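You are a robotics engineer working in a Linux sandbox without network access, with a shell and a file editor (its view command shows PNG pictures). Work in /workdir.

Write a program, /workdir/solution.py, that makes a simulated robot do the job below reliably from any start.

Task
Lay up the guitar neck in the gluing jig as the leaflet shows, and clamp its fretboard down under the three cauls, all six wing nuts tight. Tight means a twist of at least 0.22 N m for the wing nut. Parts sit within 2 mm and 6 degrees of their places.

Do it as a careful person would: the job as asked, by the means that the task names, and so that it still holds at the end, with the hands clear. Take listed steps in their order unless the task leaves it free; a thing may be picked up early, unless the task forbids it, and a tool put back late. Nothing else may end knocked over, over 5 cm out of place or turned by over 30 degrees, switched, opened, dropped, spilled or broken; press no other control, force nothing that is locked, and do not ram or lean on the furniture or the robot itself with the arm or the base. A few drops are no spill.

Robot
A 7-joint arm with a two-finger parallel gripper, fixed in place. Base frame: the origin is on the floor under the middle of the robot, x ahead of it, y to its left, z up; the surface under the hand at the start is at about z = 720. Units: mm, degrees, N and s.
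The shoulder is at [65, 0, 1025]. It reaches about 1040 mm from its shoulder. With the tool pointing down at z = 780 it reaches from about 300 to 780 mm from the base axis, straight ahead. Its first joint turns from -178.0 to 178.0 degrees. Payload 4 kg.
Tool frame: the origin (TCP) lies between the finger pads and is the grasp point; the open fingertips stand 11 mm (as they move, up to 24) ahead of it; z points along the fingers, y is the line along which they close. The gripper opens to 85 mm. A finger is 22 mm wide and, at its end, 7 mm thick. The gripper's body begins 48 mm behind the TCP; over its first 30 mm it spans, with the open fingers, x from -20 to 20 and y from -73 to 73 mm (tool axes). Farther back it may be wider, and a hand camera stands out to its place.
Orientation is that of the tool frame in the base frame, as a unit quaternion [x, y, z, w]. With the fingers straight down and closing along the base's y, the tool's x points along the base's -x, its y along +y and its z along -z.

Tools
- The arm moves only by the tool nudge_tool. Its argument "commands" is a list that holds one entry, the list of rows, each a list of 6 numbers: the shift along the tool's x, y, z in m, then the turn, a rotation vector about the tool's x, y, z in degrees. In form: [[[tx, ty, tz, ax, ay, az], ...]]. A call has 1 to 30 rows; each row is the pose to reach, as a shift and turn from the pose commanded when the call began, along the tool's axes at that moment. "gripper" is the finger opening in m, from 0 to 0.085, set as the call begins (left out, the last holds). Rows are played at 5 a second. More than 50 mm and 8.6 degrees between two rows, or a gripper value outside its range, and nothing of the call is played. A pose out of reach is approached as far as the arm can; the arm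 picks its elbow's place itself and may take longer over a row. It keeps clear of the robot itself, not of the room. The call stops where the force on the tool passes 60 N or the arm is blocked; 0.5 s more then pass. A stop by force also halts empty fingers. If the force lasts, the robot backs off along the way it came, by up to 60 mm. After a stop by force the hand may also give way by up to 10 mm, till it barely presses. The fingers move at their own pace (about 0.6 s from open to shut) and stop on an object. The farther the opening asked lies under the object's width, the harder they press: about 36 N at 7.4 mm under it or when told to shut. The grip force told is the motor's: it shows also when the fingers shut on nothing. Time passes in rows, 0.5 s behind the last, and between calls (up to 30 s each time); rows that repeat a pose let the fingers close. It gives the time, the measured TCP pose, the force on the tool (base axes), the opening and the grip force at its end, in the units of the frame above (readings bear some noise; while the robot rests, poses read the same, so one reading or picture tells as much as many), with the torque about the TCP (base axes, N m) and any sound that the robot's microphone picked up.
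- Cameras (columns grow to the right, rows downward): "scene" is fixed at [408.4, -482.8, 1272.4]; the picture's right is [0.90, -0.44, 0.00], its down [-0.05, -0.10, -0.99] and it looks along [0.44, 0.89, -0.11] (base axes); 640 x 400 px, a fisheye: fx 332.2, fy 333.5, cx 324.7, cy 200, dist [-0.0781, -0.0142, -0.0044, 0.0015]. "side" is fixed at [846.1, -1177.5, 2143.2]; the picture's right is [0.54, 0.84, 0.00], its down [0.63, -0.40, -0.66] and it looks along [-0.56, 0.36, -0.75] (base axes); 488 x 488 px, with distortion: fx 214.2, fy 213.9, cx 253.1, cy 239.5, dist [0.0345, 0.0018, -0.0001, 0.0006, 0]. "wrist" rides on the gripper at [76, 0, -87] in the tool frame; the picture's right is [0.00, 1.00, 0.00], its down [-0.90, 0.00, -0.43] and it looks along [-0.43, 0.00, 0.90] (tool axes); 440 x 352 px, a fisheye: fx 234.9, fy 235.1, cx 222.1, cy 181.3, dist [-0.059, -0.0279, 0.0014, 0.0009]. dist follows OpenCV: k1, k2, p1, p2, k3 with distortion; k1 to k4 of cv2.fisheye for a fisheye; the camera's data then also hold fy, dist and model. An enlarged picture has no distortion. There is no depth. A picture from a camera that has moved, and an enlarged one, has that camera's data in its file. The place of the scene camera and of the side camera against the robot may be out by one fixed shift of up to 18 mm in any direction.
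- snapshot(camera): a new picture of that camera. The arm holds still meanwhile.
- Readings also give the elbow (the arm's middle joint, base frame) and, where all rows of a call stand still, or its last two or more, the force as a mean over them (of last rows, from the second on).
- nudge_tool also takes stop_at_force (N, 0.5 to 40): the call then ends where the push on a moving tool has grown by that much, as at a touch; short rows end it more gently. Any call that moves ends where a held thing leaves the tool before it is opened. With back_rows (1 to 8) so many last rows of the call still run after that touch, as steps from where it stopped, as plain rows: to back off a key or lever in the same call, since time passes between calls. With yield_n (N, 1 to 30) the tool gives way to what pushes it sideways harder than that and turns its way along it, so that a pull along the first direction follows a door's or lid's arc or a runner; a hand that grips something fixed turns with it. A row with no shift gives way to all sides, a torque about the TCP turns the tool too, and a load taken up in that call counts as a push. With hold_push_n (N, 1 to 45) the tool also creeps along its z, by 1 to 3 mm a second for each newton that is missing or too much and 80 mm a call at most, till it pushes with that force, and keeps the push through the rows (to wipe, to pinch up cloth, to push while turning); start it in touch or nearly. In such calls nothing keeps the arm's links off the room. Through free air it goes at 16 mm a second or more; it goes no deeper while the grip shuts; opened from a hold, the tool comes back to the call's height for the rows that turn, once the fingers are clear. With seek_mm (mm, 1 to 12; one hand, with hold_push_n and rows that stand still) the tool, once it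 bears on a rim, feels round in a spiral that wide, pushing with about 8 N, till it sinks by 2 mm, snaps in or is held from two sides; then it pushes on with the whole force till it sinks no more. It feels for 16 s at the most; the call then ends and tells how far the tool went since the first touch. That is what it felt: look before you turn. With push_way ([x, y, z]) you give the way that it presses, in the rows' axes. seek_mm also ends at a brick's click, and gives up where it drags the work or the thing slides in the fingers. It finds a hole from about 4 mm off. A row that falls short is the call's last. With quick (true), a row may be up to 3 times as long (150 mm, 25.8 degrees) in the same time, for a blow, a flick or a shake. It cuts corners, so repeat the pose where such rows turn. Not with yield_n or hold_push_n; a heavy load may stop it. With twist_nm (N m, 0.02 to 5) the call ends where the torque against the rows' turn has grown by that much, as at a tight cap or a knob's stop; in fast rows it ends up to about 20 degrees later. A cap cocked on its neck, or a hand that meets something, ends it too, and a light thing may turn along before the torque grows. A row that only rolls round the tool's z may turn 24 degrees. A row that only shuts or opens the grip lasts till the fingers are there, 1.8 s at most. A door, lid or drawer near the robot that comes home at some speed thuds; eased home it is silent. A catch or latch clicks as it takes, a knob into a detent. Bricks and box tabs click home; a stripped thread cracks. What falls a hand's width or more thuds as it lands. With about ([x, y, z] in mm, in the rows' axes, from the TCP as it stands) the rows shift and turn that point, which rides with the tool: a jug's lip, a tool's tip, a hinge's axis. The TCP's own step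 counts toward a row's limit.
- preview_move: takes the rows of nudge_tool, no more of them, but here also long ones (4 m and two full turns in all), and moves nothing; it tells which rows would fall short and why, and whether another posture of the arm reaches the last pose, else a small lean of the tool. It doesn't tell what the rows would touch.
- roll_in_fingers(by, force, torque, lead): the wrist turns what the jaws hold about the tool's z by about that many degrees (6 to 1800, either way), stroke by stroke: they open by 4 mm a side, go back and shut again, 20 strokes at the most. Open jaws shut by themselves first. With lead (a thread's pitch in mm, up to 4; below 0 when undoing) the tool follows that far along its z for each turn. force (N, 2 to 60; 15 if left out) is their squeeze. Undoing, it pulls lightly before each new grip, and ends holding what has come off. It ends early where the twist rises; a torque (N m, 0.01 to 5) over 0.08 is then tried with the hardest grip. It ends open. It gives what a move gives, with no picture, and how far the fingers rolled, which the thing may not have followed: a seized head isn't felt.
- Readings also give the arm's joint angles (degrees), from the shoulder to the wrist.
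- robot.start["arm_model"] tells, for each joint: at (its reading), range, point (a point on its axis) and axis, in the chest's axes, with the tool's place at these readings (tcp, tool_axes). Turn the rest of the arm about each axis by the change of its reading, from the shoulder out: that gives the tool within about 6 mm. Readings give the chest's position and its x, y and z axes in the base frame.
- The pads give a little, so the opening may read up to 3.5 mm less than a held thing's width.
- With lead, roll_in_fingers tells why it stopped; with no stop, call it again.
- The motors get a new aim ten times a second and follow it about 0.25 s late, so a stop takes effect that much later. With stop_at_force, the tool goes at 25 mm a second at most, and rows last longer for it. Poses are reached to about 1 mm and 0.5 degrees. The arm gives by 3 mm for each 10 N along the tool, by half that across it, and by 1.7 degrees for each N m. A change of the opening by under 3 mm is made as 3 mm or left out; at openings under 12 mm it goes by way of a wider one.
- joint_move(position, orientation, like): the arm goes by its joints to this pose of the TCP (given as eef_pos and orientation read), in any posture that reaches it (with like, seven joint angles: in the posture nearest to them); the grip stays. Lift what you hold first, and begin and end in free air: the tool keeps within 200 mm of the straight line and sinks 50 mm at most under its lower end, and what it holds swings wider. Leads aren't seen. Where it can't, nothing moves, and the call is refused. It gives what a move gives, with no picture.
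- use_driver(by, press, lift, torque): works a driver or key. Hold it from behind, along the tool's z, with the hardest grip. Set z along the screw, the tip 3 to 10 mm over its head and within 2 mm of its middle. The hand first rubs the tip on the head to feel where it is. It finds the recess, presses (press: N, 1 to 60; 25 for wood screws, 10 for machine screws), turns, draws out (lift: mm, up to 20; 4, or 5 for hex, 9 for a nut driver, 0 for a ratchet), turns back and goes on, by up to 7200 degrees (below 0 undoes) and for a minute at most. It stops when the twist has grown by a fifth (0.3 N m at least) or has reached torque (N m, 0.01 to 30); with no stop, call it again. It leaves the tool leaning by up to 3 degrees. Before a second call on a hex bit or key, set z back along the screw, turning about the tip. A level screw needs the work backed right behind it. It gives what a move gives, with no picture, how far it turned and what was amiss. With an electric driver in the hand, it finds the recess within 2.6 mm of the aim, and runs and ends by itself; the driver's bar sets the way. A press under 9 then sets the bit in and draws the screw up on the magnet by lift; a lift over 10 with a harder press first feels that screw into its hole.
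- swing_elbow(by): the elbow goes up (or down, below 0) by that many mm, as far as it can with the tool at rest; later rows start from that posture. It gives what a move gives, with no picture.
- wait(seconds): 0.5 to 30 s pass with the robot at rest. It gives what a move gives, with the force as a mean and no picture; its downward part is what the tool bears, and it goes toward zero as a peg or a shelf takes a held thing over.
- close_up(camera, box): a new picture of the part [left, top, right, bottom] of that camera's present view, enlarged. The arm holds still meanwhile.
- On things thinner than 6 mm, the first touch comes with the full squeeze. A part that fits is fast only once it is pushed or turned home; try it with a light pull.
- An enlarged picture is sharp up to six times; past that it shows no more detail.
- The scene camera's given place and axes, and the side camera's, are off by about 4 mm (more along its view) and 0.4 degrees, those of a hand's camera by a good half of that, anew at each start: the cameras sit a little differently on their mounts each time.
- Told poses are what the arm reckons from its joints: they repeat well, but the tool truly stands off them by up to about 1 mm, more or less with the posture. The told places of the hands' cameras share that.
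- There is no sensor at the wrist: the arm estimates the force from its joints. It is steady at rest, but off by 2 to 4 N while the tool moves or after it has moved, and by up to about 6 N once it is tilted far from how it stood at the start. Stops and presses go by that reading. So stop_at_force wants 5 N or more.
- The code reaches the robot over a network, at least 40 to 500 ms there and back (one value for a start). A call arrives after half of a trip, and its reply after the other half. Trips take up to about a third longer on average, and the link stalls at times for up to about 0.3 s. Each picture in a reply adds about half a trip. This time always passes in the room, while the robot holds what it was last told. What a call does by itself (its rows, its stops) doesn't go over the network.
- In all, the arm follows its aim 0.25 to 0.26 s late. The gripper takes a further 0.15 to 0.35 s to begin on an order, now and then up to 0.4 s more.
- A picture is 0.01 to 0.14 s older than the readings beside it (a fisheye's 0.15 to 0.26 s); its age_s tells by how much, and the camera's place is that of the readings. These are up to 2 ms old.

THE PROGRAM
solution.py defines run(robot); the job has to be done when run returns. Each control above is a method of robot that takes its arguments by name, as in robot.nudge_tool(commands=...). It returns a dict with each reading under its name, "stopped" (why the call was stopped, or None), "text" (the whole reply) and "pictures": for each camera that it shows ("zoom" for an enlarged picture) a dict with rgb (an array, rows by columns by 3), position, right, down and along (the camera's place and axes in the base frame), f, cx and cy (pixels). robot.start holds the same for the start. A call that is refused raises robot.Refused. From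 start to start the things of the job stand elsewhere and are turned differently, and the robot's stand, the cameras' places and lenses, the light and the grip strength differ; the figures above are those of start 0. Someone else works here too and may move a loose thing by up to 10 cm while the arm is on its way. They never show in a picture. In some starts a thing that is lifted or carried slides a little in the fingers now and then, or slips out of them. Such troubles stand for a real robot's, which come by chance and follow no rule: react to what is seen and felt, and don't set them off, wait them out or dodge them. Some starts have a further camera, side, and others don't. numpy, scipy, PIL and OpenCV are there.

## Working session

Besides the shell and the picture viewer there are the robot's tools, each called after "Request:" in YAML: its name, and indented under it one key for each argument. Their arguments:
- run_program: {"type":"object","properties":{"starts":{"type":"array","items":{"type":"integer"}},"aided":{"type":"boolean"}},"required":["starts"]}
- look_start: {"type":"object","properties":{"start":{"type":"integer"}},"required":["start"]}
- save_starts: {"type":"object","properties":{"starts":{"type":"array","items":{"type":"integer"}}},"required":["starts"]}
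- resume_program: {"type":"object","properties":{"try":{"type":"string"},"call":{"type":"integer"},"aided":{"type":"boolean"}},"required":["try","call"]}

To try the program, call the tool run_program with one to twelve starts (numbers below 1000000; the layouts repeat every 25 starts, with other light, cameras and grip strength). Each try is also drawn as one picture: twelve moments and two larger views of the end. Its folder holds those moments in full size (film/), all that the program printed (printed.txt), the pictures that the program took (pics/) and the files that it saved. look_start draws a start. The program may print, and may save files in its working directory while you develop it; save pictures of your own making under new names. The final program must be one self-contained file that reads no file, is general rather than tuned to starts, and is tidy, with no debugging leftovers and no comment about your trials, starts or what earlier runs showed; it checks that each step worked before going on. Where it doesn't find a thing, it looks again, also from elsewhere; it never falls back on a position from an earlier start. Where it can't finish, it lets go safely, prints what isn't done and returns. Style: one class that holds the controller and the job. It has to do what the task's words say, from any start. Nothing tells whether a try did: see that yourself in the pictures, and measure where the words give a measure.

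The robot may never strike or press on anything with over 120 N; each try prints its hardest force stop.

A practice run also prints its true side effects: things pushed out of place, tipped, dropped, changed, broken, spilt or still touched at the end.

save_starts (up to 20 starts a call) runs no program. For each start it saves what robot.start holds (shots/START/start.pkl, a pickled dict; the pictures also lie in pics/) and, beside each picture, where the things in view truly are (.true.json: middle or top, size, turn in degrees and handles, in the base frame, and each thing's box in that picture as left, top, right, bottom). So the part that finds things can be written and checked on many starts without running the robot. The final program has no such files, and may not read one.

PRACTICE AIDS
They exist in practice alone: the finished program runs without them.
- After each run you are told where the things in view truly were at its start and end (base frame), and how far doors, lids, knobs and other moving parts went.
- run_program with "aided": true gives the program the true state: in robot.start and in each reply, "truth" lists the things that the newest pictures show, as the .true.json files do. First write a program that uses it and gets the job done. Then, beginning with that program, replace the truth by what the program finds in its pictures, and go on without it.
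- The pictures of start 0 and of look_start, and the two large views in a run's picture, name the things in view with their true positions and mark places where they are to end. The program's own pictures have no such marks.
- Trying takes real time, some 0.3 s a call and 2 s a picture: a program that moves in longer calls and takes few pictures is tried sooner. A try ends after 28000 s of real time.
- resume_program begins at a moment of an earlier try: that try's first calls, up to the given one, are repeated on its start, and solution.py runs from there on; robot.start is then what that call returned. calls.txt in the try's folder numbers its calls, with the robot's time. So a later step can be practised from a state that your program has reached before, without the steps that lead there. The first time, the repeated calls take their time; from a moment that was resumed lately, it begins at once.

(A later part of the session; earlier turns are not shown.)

```bash
cd /workdir && ls && ls src dev && wc -l src/*.py dev/*.py && cat src/a_head.py src/b_shapes.py
```

```text
__pycache__
dev
pics
runs
scan
shots
solution.py
src
start0
dev:
base.py
build.sh
cal.pkl
data.py
exp_data.py
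geo.py
harness.py
lay.py
mont.py
off.py
pk.py
t1.py
t2.py
t3.py
t4.py
t5.py
t6.py
t7.py
t8.py
t9.py

src:
a_head.py
b_shapes.py
c_arm.py
d_fit.py
d_jig.py
e_parts.py
  108 src/a_head.py
  166 src/b_shapes.py
  191 src/c_arm.py
   86 src/d_fit.py
   46 src/d_jig.py
  135 src/e_parts.py
  121 dev/base.py
   11 dev/data.py
   22 dev/exp_data.py
   21 dev/geo.py
   30 dev/harness.py
   21 dev/lay.py
   16 dev/mont.py
   16 dev/off.py
   14 dev/pk.py
   30 dev/t1.py
   10 dev/t2.py
   18 dev/t3.py
   27 dev/t4.py
   20 dev/t5.py
    9 dev/t6.py
   21 dev/t7.py
    7 dev/t8.py
   17 dev/t9.py
 1163 total
"""Lays up a guitar neck in its gluing jig and clamps the fretboard under three cauls.

Lengths are in mm, angles in degrees, poses are 4 x 4 matrices. The jig's frame has its origin on
the bench between the middle studs, x toward the heel, y toward the leaflet and z up. Once the jig
is found, all poses are in that frame.
"""
from types import SimpleNamespace

import cv2
import numpy as np
from scipy import ndimage
from scipy.spatial.transform import Rotation

BENCH_Z = 720.0

# The jig.
BASE_TOP, NECK_TOP, HEAD_TOP, BOARD_TOP, CAUL_TOP, STUD_TOP = 16.0, 40.0, 41.0, 46.0, 65.0, 80.0
BASE_X, BASE_Y = (-405.5, 250.0), 61.0
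NECK_X = (-221.35, 236.85)
CAUL_X, STUD_Y = (-170.0, 0.0, 170.0), 47.0
STUDS = [(x, y) for x in CAUL_X for y in (-STUD_Y, STUD_Y)]
PINS = [(-207.1, 12.0), (223.0, 12.0)]
HEADSTOCK = [(-228.9, 22.6), (-247.3, 24.2), (-274.7, 34.7), (-370.9, 38.7), (-381.6, 20.4), (-387.2, 0.0)]

BENCH = (-700.0, 415.0, -290.0, 300.0)
LEAFLET = (-250.0, 250.0, 85.0)

# Colours, as the logarithm of red, green and blue over the bench's.
COLOURS = {'bench': (0.0, 0.0, 0.0), 'teal': (-0.3, 0.17, 0.24), 'cream': (0.35, 0.2, 0.13),
           'brown': (-0.11, -0.37, -0.56)}


def move(x=0.0, y=0.0, z=0.0):
    pose = np.eye(4)
    pose[:3, 3] = x, y, z
    return pose


def turn(x=0.0, y=0.0, z=0.0):
    """The pose that turns by a rotation vector."""
    pose = np.eye(4)
    pose[:3, :3] = cv2.Rodrigues(np.radians([x, y, z]))[0]
    return pose


def from_step(step):
    return move(*step[:3]) @ turn(*step[3:])


def to_step(pose):
    return np.r_[pose[:3, 3], Rotation.from_matrix(pose[:3, :3]).as_rotvec(degrees=True)]


def inverse(pose):
    return np.linalg.inv(pose)


def apply(pose, points):
    return np.asarray(points, float) @ pose[:3, :3].T + pose[:3, 3]


def heading(vector):
    return np.degrees(np.arctan2(vector[1], vector[0]))


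def wrap(angle, period=360.0):
    return (angle + period / 2) % period - period / 2


def tool_pose(place, side, lean=0.0):
    """Fingers down at a place, the camera on the given side and the fingers leaning toward it."""
    return move(*place) @ turn(z=side) @ turn(x=180) @ turn(y=lean)


def tip_length(opening):
    """How far the fingertips stand ahead of the TCP."""
    return 11 + 0.95 * (np.sqrt(57.15 ** 2 - (opening / 2 - 4.9) ** 2) - 43.04)


def to_pixels(picture, points):
    """The pixels at which points in the camera's own axes show."""
    depth = np.maximum(points[..., 2:], 1e-3)
    flat = points[..., :2] / depth
    if 'dist' in picture:
        radius = np.linalg.norm(flat, axis=-1, keepdims=True) + 1e-9
        angle = np.arctan(radius)
        bent = angle * (1 + sum(k * angle ** (2 * i + 2) for i, k in enumerate(picture['dist'])))
        flat = np.where(angle < 1.0, flat * bent / radius, 1e3)
    return flat * [picture['f'], picture.get('fy', picture['f'])] + [picture['cx'], picture['cy']]


def sample(image, pixels):
    """An image's values at an array of pixels; NaN outside it."""
    pixels = np.clip(pixels, -1e3, 1e4).astype(np.float32)
    return cv2.remap(image, pixels, None, cv2.INTER_LINEAR, borderValue=[np.nan] * 4)


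def grid(xs, ys, z=0.0):
    x, y = np.meshgrid(xs, ys)
    return np.stack([x, y, np.full(x.shape, z)], axis=-1)


def camera_pose(picture):
    pose = move(*picture['position'])
    pose[:3, :3] = Rotation.from_matrix(np.c_[picture['right'], picture['down'], picture['along']]).as_matrix()
    return pose


def prism(outline, bottom, top):
    return np.array([(x, y, z) for z in (bottom, top) for x, y in outline], float)


def rectangle(x0, x1, y0, y1):
    return [(x0, y0), (x1, y0), (x1, y1), (x0, y1)]


def circle(x, y, radius, corners=16):
    angles = np.arange(corners) * 2 * np.pi / corners
    return list(zip(x + radius * np.cos(angles), y + radius * np.sin(angles)))


def marks(chain, z=None, spacing=2.0, closed=True):
    """Points along a chain of corners, each with a second one just ahead. The inside is on the left."""
    corners = np.array([(x, y, z) for x, y in chain]) if z is not None else chain
    pairs = []
    for a, b in zip(corners, np.roll(corners, -1, axis=0)[:len(corners) - (not closed)]):
        length = np.linalg.norm(b - a) + 1e-9
        count = int(np.ceil(length / spacing))
        points = a + (b - a) * (np.arange(count)[:, None] + 0.5) / count
        pairs.append(np.stack([points, points + (b - a) / length * 0.1], axis=1))
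    return np.concatenate(pairs)


def neck_half_width(x):
    return 26.7 + 0.0132 * x


def neck_marks():
    """The edges of the bare neck's bright top."""
    head, heel = NECK_X
    rim = [(head, -neck_half_width(head)), (heel, -neck_half_width(heel)),
           (heel, neck_half_width(heel)), (head, neck_half_width(head))]
    half = [(-214.65, 5.05), (-193.85, 5.05), (-193.85, 3.43), (208.05, 3.43)]
    chains = [rim, half + [(x, -y) for x, y in half[::-1]]]
    chains += [rectangle(-180.9, 200.85, y - 2.73, y + 2.73)[::-1] for y in (-14, 14)]
    pairs = np.concatenate([marks(chain, NECK_TOP, 1.0) for chain in chains])
    across = abs(pairs[:, 1, 1] - pairs[:, 0, 1]) > 0.05
    return pairs[across | (np.arange(len(pairs)) % 6 == 0)]


def hand_slices(opening):
    """A finger's cross-sections from its tip back: z, half width, inner and outer y."""
    tip, inner = tip_length(opening), opening / 2
    return [(tip - back, half, inner, inner + thick) for back, half, thick in
            ((0, 11, 7.5), (14, 11, 7.5), (24, 14, 16), (43, 16, 31), (62, 20, 32))]


def block(length, width, bottom, top):
    return prism(rectangle(-length / 2, length / 2, -width / 2, width / 2), bottom, top)


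def wing_nut_pieces():
    outline = [(6.3, 9.0), (7.0, 1.75), (13.0, 4.3), (18.6, 11.7), (18.9, 16.9), (15.4, 20.0), (10.1, 17.0)]
    wings = [np.array([(x, sign * y, z) for x in (-1.5, 1.5) for y, z in outline]) for sign in (-1, 1)]
    return [prism(circle(0, 0, 7.25), 0, 9)] + wings


class Kind(SimpleNamespace):
    __eq__, __hash__ = object.__eq__, object.__hash__


def kind(name, count, pieces, rests, faces=None):
    """A sort of part: convex pieces, and the turns in which it may lie. Fingers close along its y.

    Where faces is set, pictures show the upper face's edges better than the whole outline.
    """
    corners = np.vstack(pieces)
    return Kind(name=name, count=count, pieces=pieces, corners=corners, faces=faces,
                           size=np.ptp(corners, axis=0), middle=(corners.min(axis=0) + corners.max(axis=0)) / 2,
                           rests=[turn(*rest) for rest in rests])


ROD = kind('truss rod', 1, [block(402, 6.2, 0, 9)], [(0, 0, 0)])
STRIP = kind('carbon strip', 2, [block(380, 4.9, 0, 9)], [(0, 0, 0)])
BOARD = kind('fretboard', 1, [prism([(-229, -22), (229, -28), (229, 28), (-229, 22)], 0, 6)], [(0, 0, 0)])
BONE = kind('bone nut', 1, [block(44, 6, 0, 12)], [(0, 0, 0)], faces=True)
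CAUL = kind('caul', 3, [block(118, 22, 0, 19)], [(0, 0, 0)], faces=True)
NUT = kind('wing nut', 6, wing_nut_pieces(), [(0, 90, 0), (0, 118, 0), (0, 0, 0)])
KINDS = (ROD, STRIP, BOARD, BONE, CAUL, NUT)


def ramp(values, low, high):
    return np.clip((values - low) / (high - low), 0, 1)


def likeness(sort, light, red, yellow):
    """How much pixels look like a part, from their brightness, red over green and green over blue."""
    if sort is ROD:
        return ramp(-yellow, 0.14, 0.48)
    if sort is STRIP:
        return ramp(-light, 0.1, 0.55) * ramp(-red, -0.24, -0.14) * ramp(yellow, -0.35, -0.22)
    if sort is BOARD:
        return ramp(red, 0.06, 0.28) * ramp(-yellow, -0.17, -0.08)
    if sort is BONE:
        return ramp(light + red, 0.03, 0.42) * ramp(-yellow, -0.14, -0.04) * ramp(red, -0.1, 0.02)
    if sort is CAUL:
        return ramp(light + red, -0.1, 0.35) * ramp(red, 0.02, 0.16) * ramp(-yellow, -0.5, -0.35)
    return ramp(yellow, 0.2, 0.5)


def shown_pieces(sort, pose):
    """The pieces whose outline a picture from above shows."""
    if not sort.faces:
        return sort.pieces
    return [sort.corners[np.argsort(apply(pose, sort.corners)[:, 2])[4:]]]


def silhouette(pieces, view, pose):
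    """Marks round the outline of convex pieces that stand at a pose before the camera."""
    pixels = [to_pixels(view.picture, apply(pose, piece)).astype(np.float32) for piece in pieces]
    orders = [cv2.convexHull(corners, clockwise=True, returnPoints=False).ravel() for corners in pixels]
    spacing = 1.0 if np.ptp(pieces[0], axis=0).max() < 60 else 2.0
    outline = []
    for index, (piece, order) in enumerate(zip(pieces, orders)):
        pairs = marks(piece[order], spacing=spacing)
        for other in range(len(pieces)):
            if other != index:
                hull = pixels[other][orders[other]]
                places = to_pixels(view.picture, apply(pose, pairs[:, 0]))
                pairs = pairs[np.array([cv2.pointPolygonTest(hull, tuple(place), True) < -2 for place in places], bool)]
        outline.append(pairs)
    return np.concatenate(outline)


def resting(sort, rest, x, y, yaw, floor):
    """The pose of a part that lies with its middle over a place."""
    pose = turn(z=yaw) @ rest @ move(*-sort.middle)
    return move(x, y, floor - apply(pose, sort.corners)[:, 2].min()) @ pose


def centre(part):
    return apply(part.pose, part.kind.middle)


def ring_template(mask, gap, width, yaw=None):
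    """A filter that gives the mean inside a mask less the mean in a ring round it.

    With the yaw of an oblong mask, the ring's two short ends count as much as its long sides.
    """
    distance = ndimage.distance_transform_edt(~mask)
    zones = [(distance > gap) & (distance <= gap + width)]
    if yaw is not None:
        span = np.arange(len(mask)) - len(mask) // 2
        across = abs(apply(turn(z=-yaw), grid(span, span))[..., 1])
        ends = across <= across[mask].max()
        zones = [zones[0] & ends, zones[0] & ~ends]
    return (mask / mask.sum() - np.mean([zone / zone.sum() for zone in zones], axis=0)).astype(np.float32)


def covers(part, points, margin):
    """Which points lie within a part's outline from above, widened by a margin."""
    axes = move(*centre(part)) @ turn(z=heading(part.pose[:3, 1]) - 90)
    extent = abs(apply(inverse(axes) @ part.pose, part.kind.corners)[:, :2]).max(axis=0)
    return (abs(apply(inverse(axes), points)[..., :2]) < extent + margin).all(axis=-1)


def on_bench(points, margin):
    """Which points lie over the bench, widened by a margin, but not over the jig or the leaflet."""
    x, y = points[..., 0], points[..., 1]
    jig = (x > BASE_X[0]) & (x < BASE_X[1]) & (abs(y) < BASE_Y)
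    leaflet = (y > LEAFLET[2]) & (x > LEAFLET[0]) & (x < LEAFLET[1])
    return (x > BENCH[0] - margin) & (x < BENCH[1] + margin) & (y > BENCH[2] - margin) & (y < BENCH[3]) & ~jig & ~leaflet
```

```bash
cd /workdir && cat src/c_arm.py src/d_fit.py src/d_jig.py
```

```text
class Trouble(Exception):
    """A step did not work and has to be tried afresh."""


class NeckJob:
    """The controller and the job."""

    def __init__(self, robot):
        self.robot = robot
        model = robot.start['arm_model']
        joints = np.array(model['point'])
        self.shoulder = joints[1] + robot.start['chest position']
        self.links = np.linalg.norm([joints[3] - joints[1], joints[5] - joints[3], model['tcp'] - joints[5]], axis=1)
        self.frame = move(z=BENCH_Z)
        self.mount_error = np.eye(4)
        self.lens = robot.start['pictures']['wrist']
        self.note(robot.start)
        self.mount = inverse(self.measured) @ camera_pose(self.lens)
        self.reset_aim()
        self.bench_colour = None
        self.parts = []
        self.held = None

    # ------------------------------------------------------------------ moving

    @property
    def tool(self):
        return inverse(self.frame) @ self.measured

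    @property
    def aim(self):
        return inverse(self.frame) @ self.commanded

    def note(self, reply):
        self.reply = reply
        self.measured = move(*reply['eef_pos'])
        self.measured[:3, :3] = Rotation.from_quat(reply['orientation']).as_matrix()
        self.gap = reply['finger_gap']

    def reset_aim(self):
        self.commanded = self.measured.copy()
        self.aim_doubt = np.diag([0.6] * 3 + [0.25] * 3) ** 2

    def play(self, poses, touching=False, **options):
        """Plays up to 30 poses as rows. Tells whether the call was stopped."""
        start = inverse(self.aim)
        rows = [list(to_step(start @ pose) * ([0.001] * 3 + [1] * 3)) for pose in poses]
        self.note(self.robot.nudge_tool(commands=[rows], **options))
        if self.reply['stopped']:
            self.reset_aim()
        else:
            self.follow_aim(start @ poses[-1], touching)
        return bool(self.reply['stopped'])

    def follow_aim(self, step, touching):
        """Rows count from the commanded pose, which is never told: a Kalman filter keeps track of it."""
        self.commanded = self.commanded @ step
        back = step[:3, :3].T
        carry = np.kron(np.eye(2), back)
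        carry[:3, 3:] = back @ np.cross(step[:3, 3], np.eye(3)) * np.pi / 180
        length = np.linalg.norm(step[:3, 3])
        self.aim_doubt = carry @ self.aim_doubt @ carry.T + np.diag([0.05 + length / 1000] * 3 + [0.02] * 3) ** 2
        if touching:
            return
        miss = to_step(inverse(self.commanded) @ self.measured)
        if np.linalg.norm(miss[:3]) > 8 or np.linalg.norm(miss[3:]) > 3:
            self.reset_aim()
            return
        noise = np.diag([0.3 + length / 400] * 3 + [0.12 + length / 2000] * 3) ** 2
        gain = self.aim_doubt @ np.linalg.inv(self.aim_doubt + noise)
        self.commanded = self.commanded @ from_step(gain @ miss)
        self.aim_doubt = self.aim_doubt - gain @ self.aim_doubt

    def posture(self, pose):
        """The arm's stretch and its three wrist angles at a pose, with the elbow up."""
        tool = self.frame @ pose
        upper, fore, hand = self.links
        wrist = tool[:3, 3] - hand * tool[:3, 2] - self.shoulder
        stretch = np.linalg.norm(wrist)
        droop = np.arccos(np.clip((stretch ** 2 + fore ** 2 - upper ** 2) / (2 * stretch * fore), -1, 1))
        forearm = turn(z=heading(wrist)) @ turn(y=np.degrees(droop - np.arcsin(wrist[2] / stretch)))
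        x, y, z = (forearm[:3, :3].T @ tool[:3, :3]).T
        hinge = np.array([0, -z[2], z[1]])
        return stretch, heading((-z[2], z[1])), np.degrees(np.arccos(z[0])), heading((-hinge @ y, hinge @ x))

    def strain(self, pose):
        """Near 0 for an easy pose, over 1 for one that the arm should not be sent to."""
        stretch, swivel, bend, roll = self.posture(pose)
        return max((stretch - 600) / (sum(self.links[:2]) - 612), (380 - stretch) / 80, (abs(swivel) - 40) / 90,
                   (bend - 90) / 22, (45 - bend) / 27, (abs(roll) - 100) / 58, 0)

    def outward(self, place):
        """The direction from the shoulder to a place."""
        return heading(np.array(place[:2]) - apply(inverse(self.frame), self.shoulder)[:2])

    def path(self, start, goal, pace=45.0):
        """Poses along the straight line to a goal. The hand turns the way that the last joint allows."""
        sides, leans, rolls = [], [], []
        for pose in (start, goal):
            axis = np.cross([0, 0, -1], pose[:3, 2])
            lean = axis * np.degrees(np.arcsin(min(np.linalg.norm(axis), 1))) / (np.linalg.norm(axis) + 1e-9)
            side = heading((turn(*-lean) @ pose)[:3, 0])
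            roll = self.posture(pose)[3] + self.outward(pose[:3, 3])
            sides.append(side)
            rolls.append(roll)
            leans.append(apply(turn(z=-side), lean))
        swing = rolls[1] - rolls[0] - 360 * np.round((self.outward(goal[:3, 3]) - self.outward(start[:3, 3])) / 360)
        swing += wrap(sides[1] - sides[0] - swing)
        shift, tip = goal[:3, 3] - start[:3, 3], leans[1] - leans[0]
        count = int(np.ceil(max(np.linalg.norm(shift) / pace, (abs(swing) + np.linalg.norm(tip)) / 8, 1)))
        return [move(*start[:3, 3] + shift * part) @ turn(z=sides[0] + swing * part) @ turn(*leans[0] + tip * part)
                @ turn(x=180) for part in np.arange(1, count + 1) / count]

    def run_rows(self, poses, **options):
        """Plays any number of poses. Tells whether a call was stopped."""
        for first in range(0, len(poses), 30):
            chunk = poses[first:first + 30]
            joint = self.path(self.aim, chunk[0])[:-1] if first else []
            if joint and self.play(joint, **options) or self.play(chunk, **options):
                return True
        return False

    def line(self, goal, pace=45.0, rest=1, **options):
        """Moves straight to a goal. Tells whether the move was stopped."""
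        return self.run_rows(self.path(self.aim, goal, pace) + [goal] * rest, **options)

    def travel(self, goal, **options):
        """Goes to a goal over everything on the bench."""
        start = self.aim
        pace = 25.0 if self.held else 45.0
        height = max(min(start[2, 3], goal[2, 3]), 135)
        stops = [start]
        if np.linalg.norm((start - goal)[:2, 3]) > 15 or np.linalg.norm(to_step(inverse(start) @ goal)[3:]) > 10:
            stops += [move(z=height - pose[2, 3]) @ pose for pose in (start, goal) if pose[2, 3] < height]
        stops.append(goal)
        poses = [pose for a, b in zip(stops, stops[1:]) for pose in self.path(a, b, pace)]
        if self.run_rows(poses + [goal] * 2, **options):
            raise Trouble('the arm was stopped on its way')
        for _ in range(3):
            miss = to_step(inverse(goal) @ self.tool)
            if np.linalg.norm(miss[:3]) < 1.5 and np.linalg.norm(miss[3:]) < 0.7:
                return
            self.line(goal, rest=2)
        raise Trouble('the arm did not reach its goal')

    def set_fingers(self, opening):
        self.play([self.aim], touching=True, gripper=opening / 1000)

    # ------------------------------------------------------------------ taking pictures

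    def camera(self, view):
        return inverse(self.frame) @ view.told @ self.mount_error

    def pixels(self, view, points):
        return to_pixels(view.picture, apply(inverse(self.camera(view)), points))

    def shoot(self, target=None, size=None):
        """A wrist picture: the whole one, or an enlarged one of a square round a target."""
        if target is None:
            picture = self.robot.snapshot(camera='wrist')['pictures']['wrist']
        else:
            seen = apply(inverse(self.tool @ self.mount @ self.mount_error), target)
            height, width = self.lens['rgb'].shape[:2]
            half = np.clip(self.lens['f'] * size / 2 / np.linalg.norm(seen), 37, height / 2 - 1)
            middle = np.clip(to_pixels(self.lens, seen), half, [width - half, height - half])
            box = [int(edge) for edge in np.r_[middle - half, middle + half]]
            picture = self.robot.close_up(camera='wrist', box=box)['pictures']['zoom']
        return self.as_view(picture)

    def as_view(self, picture):
        smooth = cv2.GaussianBlur(picture['rgb'].astype(np.float32), (0, 0), 0.8)
        view = SimpleNamespace(picture=picture, told=camera_pose(picture), log=np.log(smooth + 8))
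        view.hidden = self.hidden(view, self.gap)
        return view

    def view_pose(self, target, distance, side, lean=0.0, slant=0.0):
        """The tool's pose with the camera at a distance from a target, its view slanting toward its side."""
        pose = tool_pose((0, 0, 0), side, lean)
        eye = target - distance * tool_pose((0, 0, 0), side, slant)[:3, 2]
        return move(*eye - apply(pose, self.mount[:3, 3])) @ pose

    def look(self, target, size, distance, side=None, lean=10.0, slant=0.0):
        """Looks down at a square round a target, more from the side where the arm's reach asks for it."""
        target = np.array(target, float)
        out = self.outward(target)
        side = out if side is None else side
        poses = [self.view_pose(target, distance, out + wrap(side - out) * share, lean + more + extra, slant + more)
                 for more in (0, 8, 16, 24, 32, -10, -20) for share in (1, 0.7, 0.4, 0) for extra in (0, 15)]
        self.travel(min(poses, key=lambda pose: max(self.strain(pose), 0.9)), gripper=0.085)
        return self.shoot(target, size)

    # ------------------------------------------------------------------ fitting shapes to pictures

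    def hidden(self, view, opening):
        """The pixels of a picture that the fingers may cover."""
        mask = np.zeros(view.log.shape[:2], np.uint8)
        tool_to_camera = inverse(self.mount @ self.mount_error)
        for sign in (-1, 1):
            corners = [(x * (half + 1.5), sign * y, z + 1.5) for z, half, inner, outer in hand_slices(opening)
                       for x in (-1, 1) for y in (inner - 1.5, outer + 1.5)]
            pixels = to_pixels(view.picture, apply(tool_to_camera, corners))
            cv2.fillConvexPoly(mask, cv2.convexHull(np.clip(pixels, -2e4, 2e4).astype(np.int32)), 1)
        return mask > 0

    def edges_near(self, view, image, pairs, reach):
        """Where an image falls off most steeply across each mark (in camera axes), within a reach in mm."""
        pixels = to_pixels(view.picture, pairs)
        along = pixels[:, 1] - pixels[:, 0]
        normals = along[:, ::-1] * [-1, 1] / (np.linalg.norm(along, axis=1, keepdims=True) + 1e-9)
        scale = view.picture['f'] / np.maximum(pairs[:, 0, 2], 1)
        offsets = (reach * scale + 4)[:, None] * np.linspace(-1, 1, 49)
        places = pixels[:, :1] + normals[:, None] * offsets[..., None]
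        lift = normals[:, None] * 1.2
        fall = sample(image, places - lift) - sample(image, places + lift)
        seen = np.isfinite(fall[:, 16:33]).all(axis=1)
        fall = np.nan_to_num(fall)
        rows = np.arange(len(fall))
        best = (fall * np.exp(-np.linspace(-1, 1, 49) ** 2))[:, 1:-1].argmax(axis=1) + 1
        before, peak, after = (fall[rows, best + shift] for shift in (-1, 0, 1))
        between = np.clip((after - before) / np.maximum(4 * peak - 2 * before - 2 * after, 1e-6), -1, 1)
        offset = offsets[rows, best] + between * (offsets[:, 1] - offsets[:, 0])
        return SimpleNamespace(points=pixels[:, 0] + normals * offset[:, None], normals=normals, scale=scale,
                               seen=seen, weight=seen * np.clip(peak / 0.12, 0, 1) ** 2)

    def fit(self, sights, place, doubt, reaches):
        """Fits a shape's edges to pictures.

        A sight is a view, an image that is high inside the shape, and a function that gives the shape's
        marks for its pose before the camera. place(change, view) is that pose; doubt is how large each
        number of the change may be. Gives the change and the share of marks that lie on an edge.
        A further number, the last, takes up how far blur swells the shape.
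        """
        change, doubt, share = np.zeros(len(doubt) + 1), np.r_[doubt, 0.5], 0.0
        for reach in reaches:
            found = []
            for view, image, outline in sights:
                pose = place(change[:-1], view)
                pairs = outline(view, pose)
                if len(pairs):
                    found.append((view, pairs[:, 0], self.edges_near(view, image, apply(pose, pairs), reach)))
            if not found or sum(edges.seen.sum() for _, _, edges in found) < 8:
                return change[:-1], 0.0

            def misses(trial, found=found):
                return np.concatenate([
                    (((to_pixels(view.picture, apply(place(trial[:-1], view), points)) - edges.points)
                      * edges.normals).sum(axis=1) + trial[-1]) / edges.scale for view, points, edges in found])

            weight = np.concatenate([edges.weight for _, _, edges in found])
            trust = np.concatenate([edges.weight / max(edges.seen.sum(), 40) for _, _, edges in found]) / 0.02 ** 2
            miss = misses(change)
            slopes = np.stack([(misses(change + step) - miss) / 0.01 for step in np.eye(len(doubt)) * 0.01], axis=1)
            step = np.zeros(len(doubt))
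            for spread in (1.0, 0.5, 0.3, 0.3):
                heavy = slopes.T * trust / (1 + ((miss + slopes @ step) / (spread * reach)) ** 2) ** 2
                step = -np.linalg.solve(heavy @ slopes + np.diag(doubt ** -2), heavy @ miss + change / doubt ** 2)
            change = change + step
            share = (weight * (abs(miss + slopes @ step) < 0.5)).sum() / sum(edges.seen.sum() for _, _, edges in found)
        return change[:-1], share

    def brightness(self, view):
        """A picture's brightness, as a share of its bright parts'."""
        image = np.exp(view.log).mean(axis=-1)
        return np.where(view.hidden, np.nan, image / np.percentile(image, 90)).astype(np.float32)

    def calibrate(self, views, doubt, reaches):
        """Fits the jig's pose and the error of the camera's mount to pictures of the bare neck."""
        pairs = neck_marks()

        def place(change, view):
            return inverse(view.told @ self.mount_error @ from_step(change[6:])) @ self.frame @ from_step(change[:6])

        change, share = self.fit([(view, self.brightness(view), lambda *_: pairs) for view in views], place, doubt, reaches)
        self.frame = self.frame @ from_step(change[:6])
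        self.mount_error = self.mount_error @ from_step(change[6:])
        return share

    # ------------------------------------------------------------------ finding the jig

    def match_jig(self, view):
        """The jig's best rough pose in a wide picture, and how well it matches."""
        step = 4.0
        corner = self.camera(view)[:2, 3] - 800
        ground = grid(*(corner + np.arange(0, 1600, step)[:, None]).T, 35)
        top = sample(view.log, self.pixels(view, ground))
        teal = cv2.blur(np.nan_to_num(top[..., 1:].min(axis=-1) - top[..., 0]), (7, 7))[::2, ::2]
        anchors = ground[::2, ::2].reshape(-1, 3)[np.argsort(-teal.ravel())[:500], :2]
        along = np.arange(-215, 235, 15.0)
        patches = [('teal', grid([-375, -360, -345, -305, -290, -275], [-24, -8, 8, 24])),
                   ('cream', grid(along, [-20, 0, 20])), ('brown', grid(along, [-44, 44])),
                   ('brown', grid([-398], [-40, -20, 0, 20, 40])), ('bench', grid(np.arange(-390, 250, 30.0), [-78, 78])),
                   ('bench', grid([-440, -425, 270, 285], [-40, -20, 0, 20, 40]))]
        points = np.vstack([patch.reshape(-1, 3) for _, patch in patches]) + [310, 0, 0]
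        wanted = np.vstack([np.tile(COLOURS[name], (patch.size // 3, 1)) for name, patch in patches])
        wanted = wanted - wanted.mean(axis=0)
        wanted -= 0.6 * wanted.mean(axis=-1, keepdims=True)
        best = -1.0, None
        for yaw in range(0, 360, 2):
            seen = sample(top, (apply(turn(z=yaw), points)[:, :2] + anchors[:, None] - corner) / step)
            inside = np.isfinite(seen)
            seen = np.nan_to_num(seen)
            seen = (seen - seen.sum(axis=1, keepdims=True) / (inside.sum(axis=1, keepdims=True) + 1e-6)) * inside
            seen -= 0.6 * seen.mean(axis=-1, keepdims=True)
            match = (seen * wanted).sum(axis=(1, 2)) / np.sqrt((seen ** 2).sum(axis=(1, 2)) * (wanted ** 2).sum() + 1e-9)
            if match.max() > best[0]:
                best = match.max(), move(*anchors[match.argmax()]) @ turn(z=yaw) @ move(x=310)
        return best

    def find_jig(self):
        """Looks over the bench from high up until the jig shows."""
        start = self.outward(self.tool[:3, 3])
        found = []
        for swing in (0, -35, 35, -70, 70):
            side = start + swing
            self.travel(tool_pose(apply(turn(z=side), (450, 0, 420)) + [self.shoulder[0], 0, 0], side, 25), gripper=0.085)
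            found.append(self.match_jig(self.shoot()))
            match, pose = max(found, key=lambda item: item[0])
            if match > 0.75:
                break
        if match < 0.55:
            raise Trouble('the jig was not found')
        self.frame = self.frame @ pose
```

```bash
cd /workdir && cat src/e_parts.py dev/build.sh dev/harness.py dev/exp_data.py dev/off.py
```

```text
    # ------------------------------------------------------------------ finding parts

    def bare_bench(self, view):
        """The pixels of an enlarged picture that look at the bench's top, away from the jig and the leaflet."""
        picture, camera = view.picture, self.camera(view)
        height, width = view.hidden.shape
        rays = grid((np.arange(width) - picture['cx']) / picture['f'], (np.arange(height) - picture['cy']) / picture['f'], 1)
        rays = rays @ camera[:3, :3].T
        return on_bench(camera[:3, 3] - rays * camera[2, 3] / np.minimum(rays[..., 2:], -0.01), -8) & ~view.hidden

    def tones(self, view):
        """Brightness, red over green and green over blue, each against the bench close by."""
        colour = view.log - self.bench_colour
        bare, field = self.bare_bench(view), np.zeros(3, np.float32)
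        for allowed, darkest in ((0.16, -0.6), (0.07, -0.25), (0.05, -0.15)):
            rest = colour - field
            bench = bare & (np.linalg.norm(np.diff(rest), axis=-1) < allowed) & (rest.mean(axis=-1) > darkest)
            if bench.mean() < 0.03:
                break
            field = np.median(colour[bench], axis=0)
            if allowed < 0.1:
                weight = bench[..., None].astype(np.float32)
                total = cv2.blur(cv2.blur(np.dstack([colour * weight, weight]), (71, 71)), (71, 71))
                field = (total[..., :3] + 0.01 * field) / (total[..., 3:] + 0.01)
        red, green, blue = np.moveaxis(colour - field, -1, 0)
        return (red + green + blue) / 3, red - green, green - blue

    def image_of(self, sort, view):
        """How much each pixel looks like a sort of part; NaN under the fingers."""
        if not hasattr(view, 'tones'):
            view.tones, view.images = self.tones(view), {}
        if sort.name not in view.images:
            image = likeness(sort, *view.tones)
            if sort is NUT:
                image = self.with_glints(view, image)
            view.images[sort.name] = np.where(view.hidden, np.nan, image).astype(np.float32)
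        return view.images[sort.name]

    def with_glints(self, view, brass):
        """Brass that mirrors a lamp shows nearly white: adds the bright patches close to its yellow."""
        light, red, _ = view.tones
        scale = view.picture['f'] / self.camera(view)[2, 3]
        near = ndimage.distance_transform_edt(brass < 0.6) < 17 * scale
        glint = near * ramp(light + red, 0.08, 0.2) * ramp(np.exp(view.log[..., 0]), 210, 245)
        return cv2.morphologyEx(np.maximum(brass, glint), cv2.MORPH_CLOSE, np.ones((3, 3)))

    def from_above(self, sort, views, ground):
        """A sort's likeness on a grid of places, each from the view that sees it most steeply."""
        top, best = np.zeros(ground.shape[:2], np.float32), np.full(ground.shape[:2], np.inf)
        for view in views:
            values = sample(self.image_of(sort, view), self.pixels(view, ground))
            slant = np.linalg.norm(ground[..., :2] - self.camera(view)[:2, 3], axis=-1)
            better = np.isfinite(values) & (slant < best)
            top[better], best[better] = values[better], slant[better]
        return top

    def spot(self, sort, views, area, floor=0.0):
        """Places in an area where a part of this sort may lie, the likeliest first."""
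        long = sort.size[0] > 200
        step = 2.0 if long else 1.0
        ground = grid(np.arange(area[0], area[1], step), np.arange(area[2], area[3], step), floor + sort.size[2] * 0.8)
        if sort is NUT:
            ground[..., 2] = floor + 8
        top = self.from_above(sort, views, ground)
        half = int((np.linalg.norm(sort.size) / 2 + 12) / step)
        options = [(rest, yaw) for rest in sort.rests for yaw in
                   np.arange(0, 360 if sort in (BOARD, NUT) else 180, 1 if long else 5 if sort is CAUL else 10)]
        best, choice = np.zeros(top.shape, np.float32), np.zeros(top.shape, int)
        for index, (rest, yaw) in enumerate(options):
            mask = np.zeros((2 * half + 1,) * 2, np.uint8)
            for piece in sort.pieces:
                corners = apply(resting(sort, rest, 0, 0, yaw, 0), piece)[:, :2] / step + half
                cv2.fillConvexPoly(mask, cv2.convexHull(np.round(corners * 16).astype(np.int32)), 1, shift=4)
            template = ring_template(mask > 0, 2 / step, 5 / step, yaw if sort.faces else None)
            score = cv2.filter2D(top, -1, template, borderType=cv2.BORDER_CONSTANT)
            choice[score > best] = index
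            best = np.maximum(best, score)
        best *= on_bench(ground, 20)
        found = []
        for part in self.parts:
            best[covers(part, ground, 7 if sort is STRIP else 2)] = 0
        while best.max() > 0.25 and len(found) < sort.count + 3:
            row, column = np.unravel_index(best.argmax(), best.shape)
            rest, yaw = options[choice[row, column]]
            pose = resting(sort, rest, *ground[row, column, :2], yaw, floor)
            found.append(SimpleNamespace(kind=sort, pose=pose, score=best[row, column]))
            best[covers(found[-1], ground, [sort.size[0] / 2.2 if long else 8, 8])] = 0
        return found

    def fit_part(self, part, views, doubt, reaches):
        """Moves a part's pose onto its edges in pictures. Gives the share of its outline that fits."""
        sort, middle = part.kind, move(*centre(part))
        axes = middle @ turn(z=heading(part.pose[:3, 1]) - 90)
        pieces = shown_pieces(sort, part.pose)

        def place(change, view):
            return inverse(self.camera(view)) @ axes @ from_step(change) @ inverse(axes) @ part.pose

        sights = [(view, self.image_of(sort, view), lambda view, pose: silhouette(pieces, view, pose)) for view in views]
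        change, share = self.fit(sights, place, doubt, reaches)
        part.pose = axes @ from_step(change) @ inverse(axes) @ part.pose
        return share

    def overlap(self, part, views):
        """How well a part's outline parts its likeness from the surroundings, 1 at best."""
        scores = []
        for view in views:
            image, mask = self.image_of(part.kind, view), np.zeros(view.hidden.shape, np.uint8)
            for piece in shown_pieces(part.kind, part.pose):
                corners = np.clip(self.pixels(view, apply(part.pose, piece)), -1e4, 1e4) * 16
                cv2.fillConvexPoly(mask, cv2.convexHull(np.round(corners).astype(np.int32)), 1, shift=4)
            distance = ndimage.distance_transform_edt(mask == 0) * self.camera(view)[2, 3] / view.picture['f']
            inside, ring = image[mask > 0], image[(distance > 0) & (distance < 3)]
            if np.isfinite(inside).sum() > 50:
                scores.append(np.nanmean(inside) - np.nanmean(ring))
        return np.mean(scores) if scores else 0.0

    def settle(self, guess, views):
        """Fits a part to close pictures from each way in which it may lie, and gives the best."""
        sort, fits = guess.kind, []
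        x, y, _ = centre(guess)
        floor = apply(guess.pose, sort.corners)[:, 2].min()
        for rest in sort.rests:
            for flip in (0, 180) if sort is NUT and rest[2, 2] < 0.9 else (0,):
                part = SimpleNamespace(kind=sort, pose=resting(sort, rest, x, y, heading(guess.pose[:3, 1]) - 90 + flip, floor))
                if sort is NUT:
                    self.fit_part(part, views, [4, 4, 2, 5, 3, 10], [3, 2, 1.5])
                    part.share = self.fit_part(part, views, [4, 4, 3, 10, 8, 10], [1.5, 1, 0.7, 0.6])
                else:
                    self.fit_part(part, views, [8, 3, 3, 0.01, 0.01, 3], [8, 4, 2] if sort.size[0] > 200 else [3, 2])
                    part.share = self.fit_part(part, views, [2, 2, 2, 0.3, 1, 1], [1.5, 1, 0.7, 0.6])
                part.score = self.overlap(part, views)
                fits.append(part)
        return max(fits, key=lambda part: part.score + part.share)

#!/bin/bash
# build.sh [experiment]  -> solution.py
cd /workdir
if [ -z "$1" ]; then cat src/*.py > solution.py; else cat src/*.py dev/harness.py dev/$1.py > solution.py; fi
python3 -m py_compile solution.py && wc -l solution.py


# ---------------- development harness ----------------
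import pickle, time, traceback, json
def things(o):
    t = o.get('truth') or []
    return t['things'] if isinstance(t, dict) else t
class Spy:
    def __init__(s, robot):
        s.r = robot; s.start = robot.start; s.Refused = robot.Refused; s.truth = things(robot.start); s.n = 0; s.log = open('moves.txt', 'w')
    def __getattr__(s, name):
        f = getattr(s.r, name)
        def call(**kw):
            o = f(**kw); s.n += 1
            if 'truth' in o and o.get('pictures'): s.truth = things(o)
            extra = [l[:160] for l in o['text'].split('\n') if l.split(':')[0] not in ('clock','eef_pos','orientation','wrist_force','ft_torque','finger_gap','grip_force','joint angles','elbow','chest position','chest axes') and not l.startswith('joints allow') and not l.startswith('truth')]
            k = {a: (len(b[0]) if a == 'commands' else b) for a, b in kw.items()}
            if 'eef_pos' in o:
                s.clock = o['clock']; J = getattr(s, 'job', None)
                p = np.round(apply(inverse(J.frame), o['eef_pos']), 1).tolist() if J else o['eef_pos']
                print(s.n, o['clock'], name, k, 'p', p, 'F', o['wrist_force'], 'T', o['ft_torque'], 'gap', o['finger_gap'], o['grip_force'], np.round(o['joint angles']).astype(int).tolist(), o['stopped'], extra, file=s.log, flush=True)
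            else: print(s.n, name, k, file=s.log, flush=True)
            return o
        return call
def true_parts(job, truth, name=None):
    out = []
    for t in truth:
        if name is None or t['name'] == name:
            out.append((t['name'], apply(inverse(job.frame), t['centre']), wrap(t['yaw'] - heading(job.frame[:3, 0])), t['tilt']))
    return out
def run(robot):
    spy = Spy(robot); job = NeckJob(spy); spy.job = job; data = {}
    def keep(name, v): data[name] = dict(picture=v.picture, truth=spy.truth, tool=job.measured)
    m = job.match_jig
    def mj(v):
        r = m(v); print('match', round(r[0], 2)); keep(f'over{len(data)}', v); return r
    job.match_jig = mj
    try:
        job.find_jig(); data['frame'] = job.frame; allt = list(spy.truth)
        print('rod', true_parts(job, spy.truth, 'truss rod'))
        for k, (x, y) in enumerate([(290, -10), (10, -10), (-250, -10), (-510, -10), (-510, -200), (-250, -200), (10, -200), (290, -200)]):
            keep(f'sur{k}', job.look((x, y, 10), 310, 330, side=90)); allt += spy.truth
        for k, (x, side, lean, dist) in enumerate([(190, 90, 10, 260), (190, 0, 0, 170), (190, 180, 20, 170), (0, 90, 0, 170), (-195, 180, 0, 170), (-195, 0, 20, 170), (-195, 90, 10, 260)]):
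            keep(f'cal{k}', job.look((x, 0, 40), 130, dist, side=side, lean=lean))
        seen = []
        for name, p, yaw, tilt in sorted(true_parts(job, allt), key=lambda t: t[1][0]):
            if name not in ('wing nut', 'bone nut', 'cork-faced caul') or any(n == name and np.linalg.norm(p - q) < 3 for n, q in seen): continue
            seen.append((name, p)); size = 160 if 'caul' in name else 80
            keep(f'{name[:4]}{len(seen)}a', job.look(p, size, 220 if 'caul' in name else 190))
            if name != 'cork-faced caul': keep(f'{name[:4]}{len(seen)}b', job.look(p, size, 190, side=job.outward(p) + 60, lean=25, slant=25))
    except Exception: traceback.print_exc(file=__import__('sys').stdout)
    pickle.dump(data, open('data.pkl', 'wb')); print('clock', spy.clock)
import sys,pickle,glob; sys.path.insert(0,'/workdir/dev')
for f in sorted(glob.glob('/workdir/src/*.py')): exec(compile(open(f).read() if False else '', f, 'exec'))
exec(compile(''.join(open(f).read() for f in sorted(glob.glob('/workdir/src/*.py'))),'/tmp/all.py','exec'))
open('/tmp/all.py','w').write(''.join(open(f).read() for f in sorted(glob.glob('/workdir/src/*.py'))))
from data import load, show
from lay import truth, frame
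np.set_printoptions(precision=2,suppress=True,linewidth=170)
def mkjob(n):
    return NeckJob(SimpleNamespace(start=pickle.load(open(f'/workdir/shots/{n%25}/start.pkl','rb'))))
def draw(job,view,P,im=None,col=(255,0,0),z=2):
    im=cv2.resize(view.picture['rgb'],None,fx=z,fy=z,interpolation=cv2.INTER_CUBIC) if im is None else im
    for u,v in job.pixels(view,P):
        if abs(u)<2000 and abs(v)<2000: cv2.circle(im,(int(round((u+.5)*z-.5)),int(round((v+.5)*z-.5))),1 if z>1 else 0,col,-1)
    return im
NAME={'truss rod':ROD,'carbon strip':STRIP,'slotted fretboard':BOARD,'bone nut':BONE,'cork-faced caul':CAUL,'wing nut':NUT}
def bench_col(j,V): j.bench_colour=np.median(np.vstack([v.log[j.bare_bench(v)][::7] for v in V]),axis=0)
```

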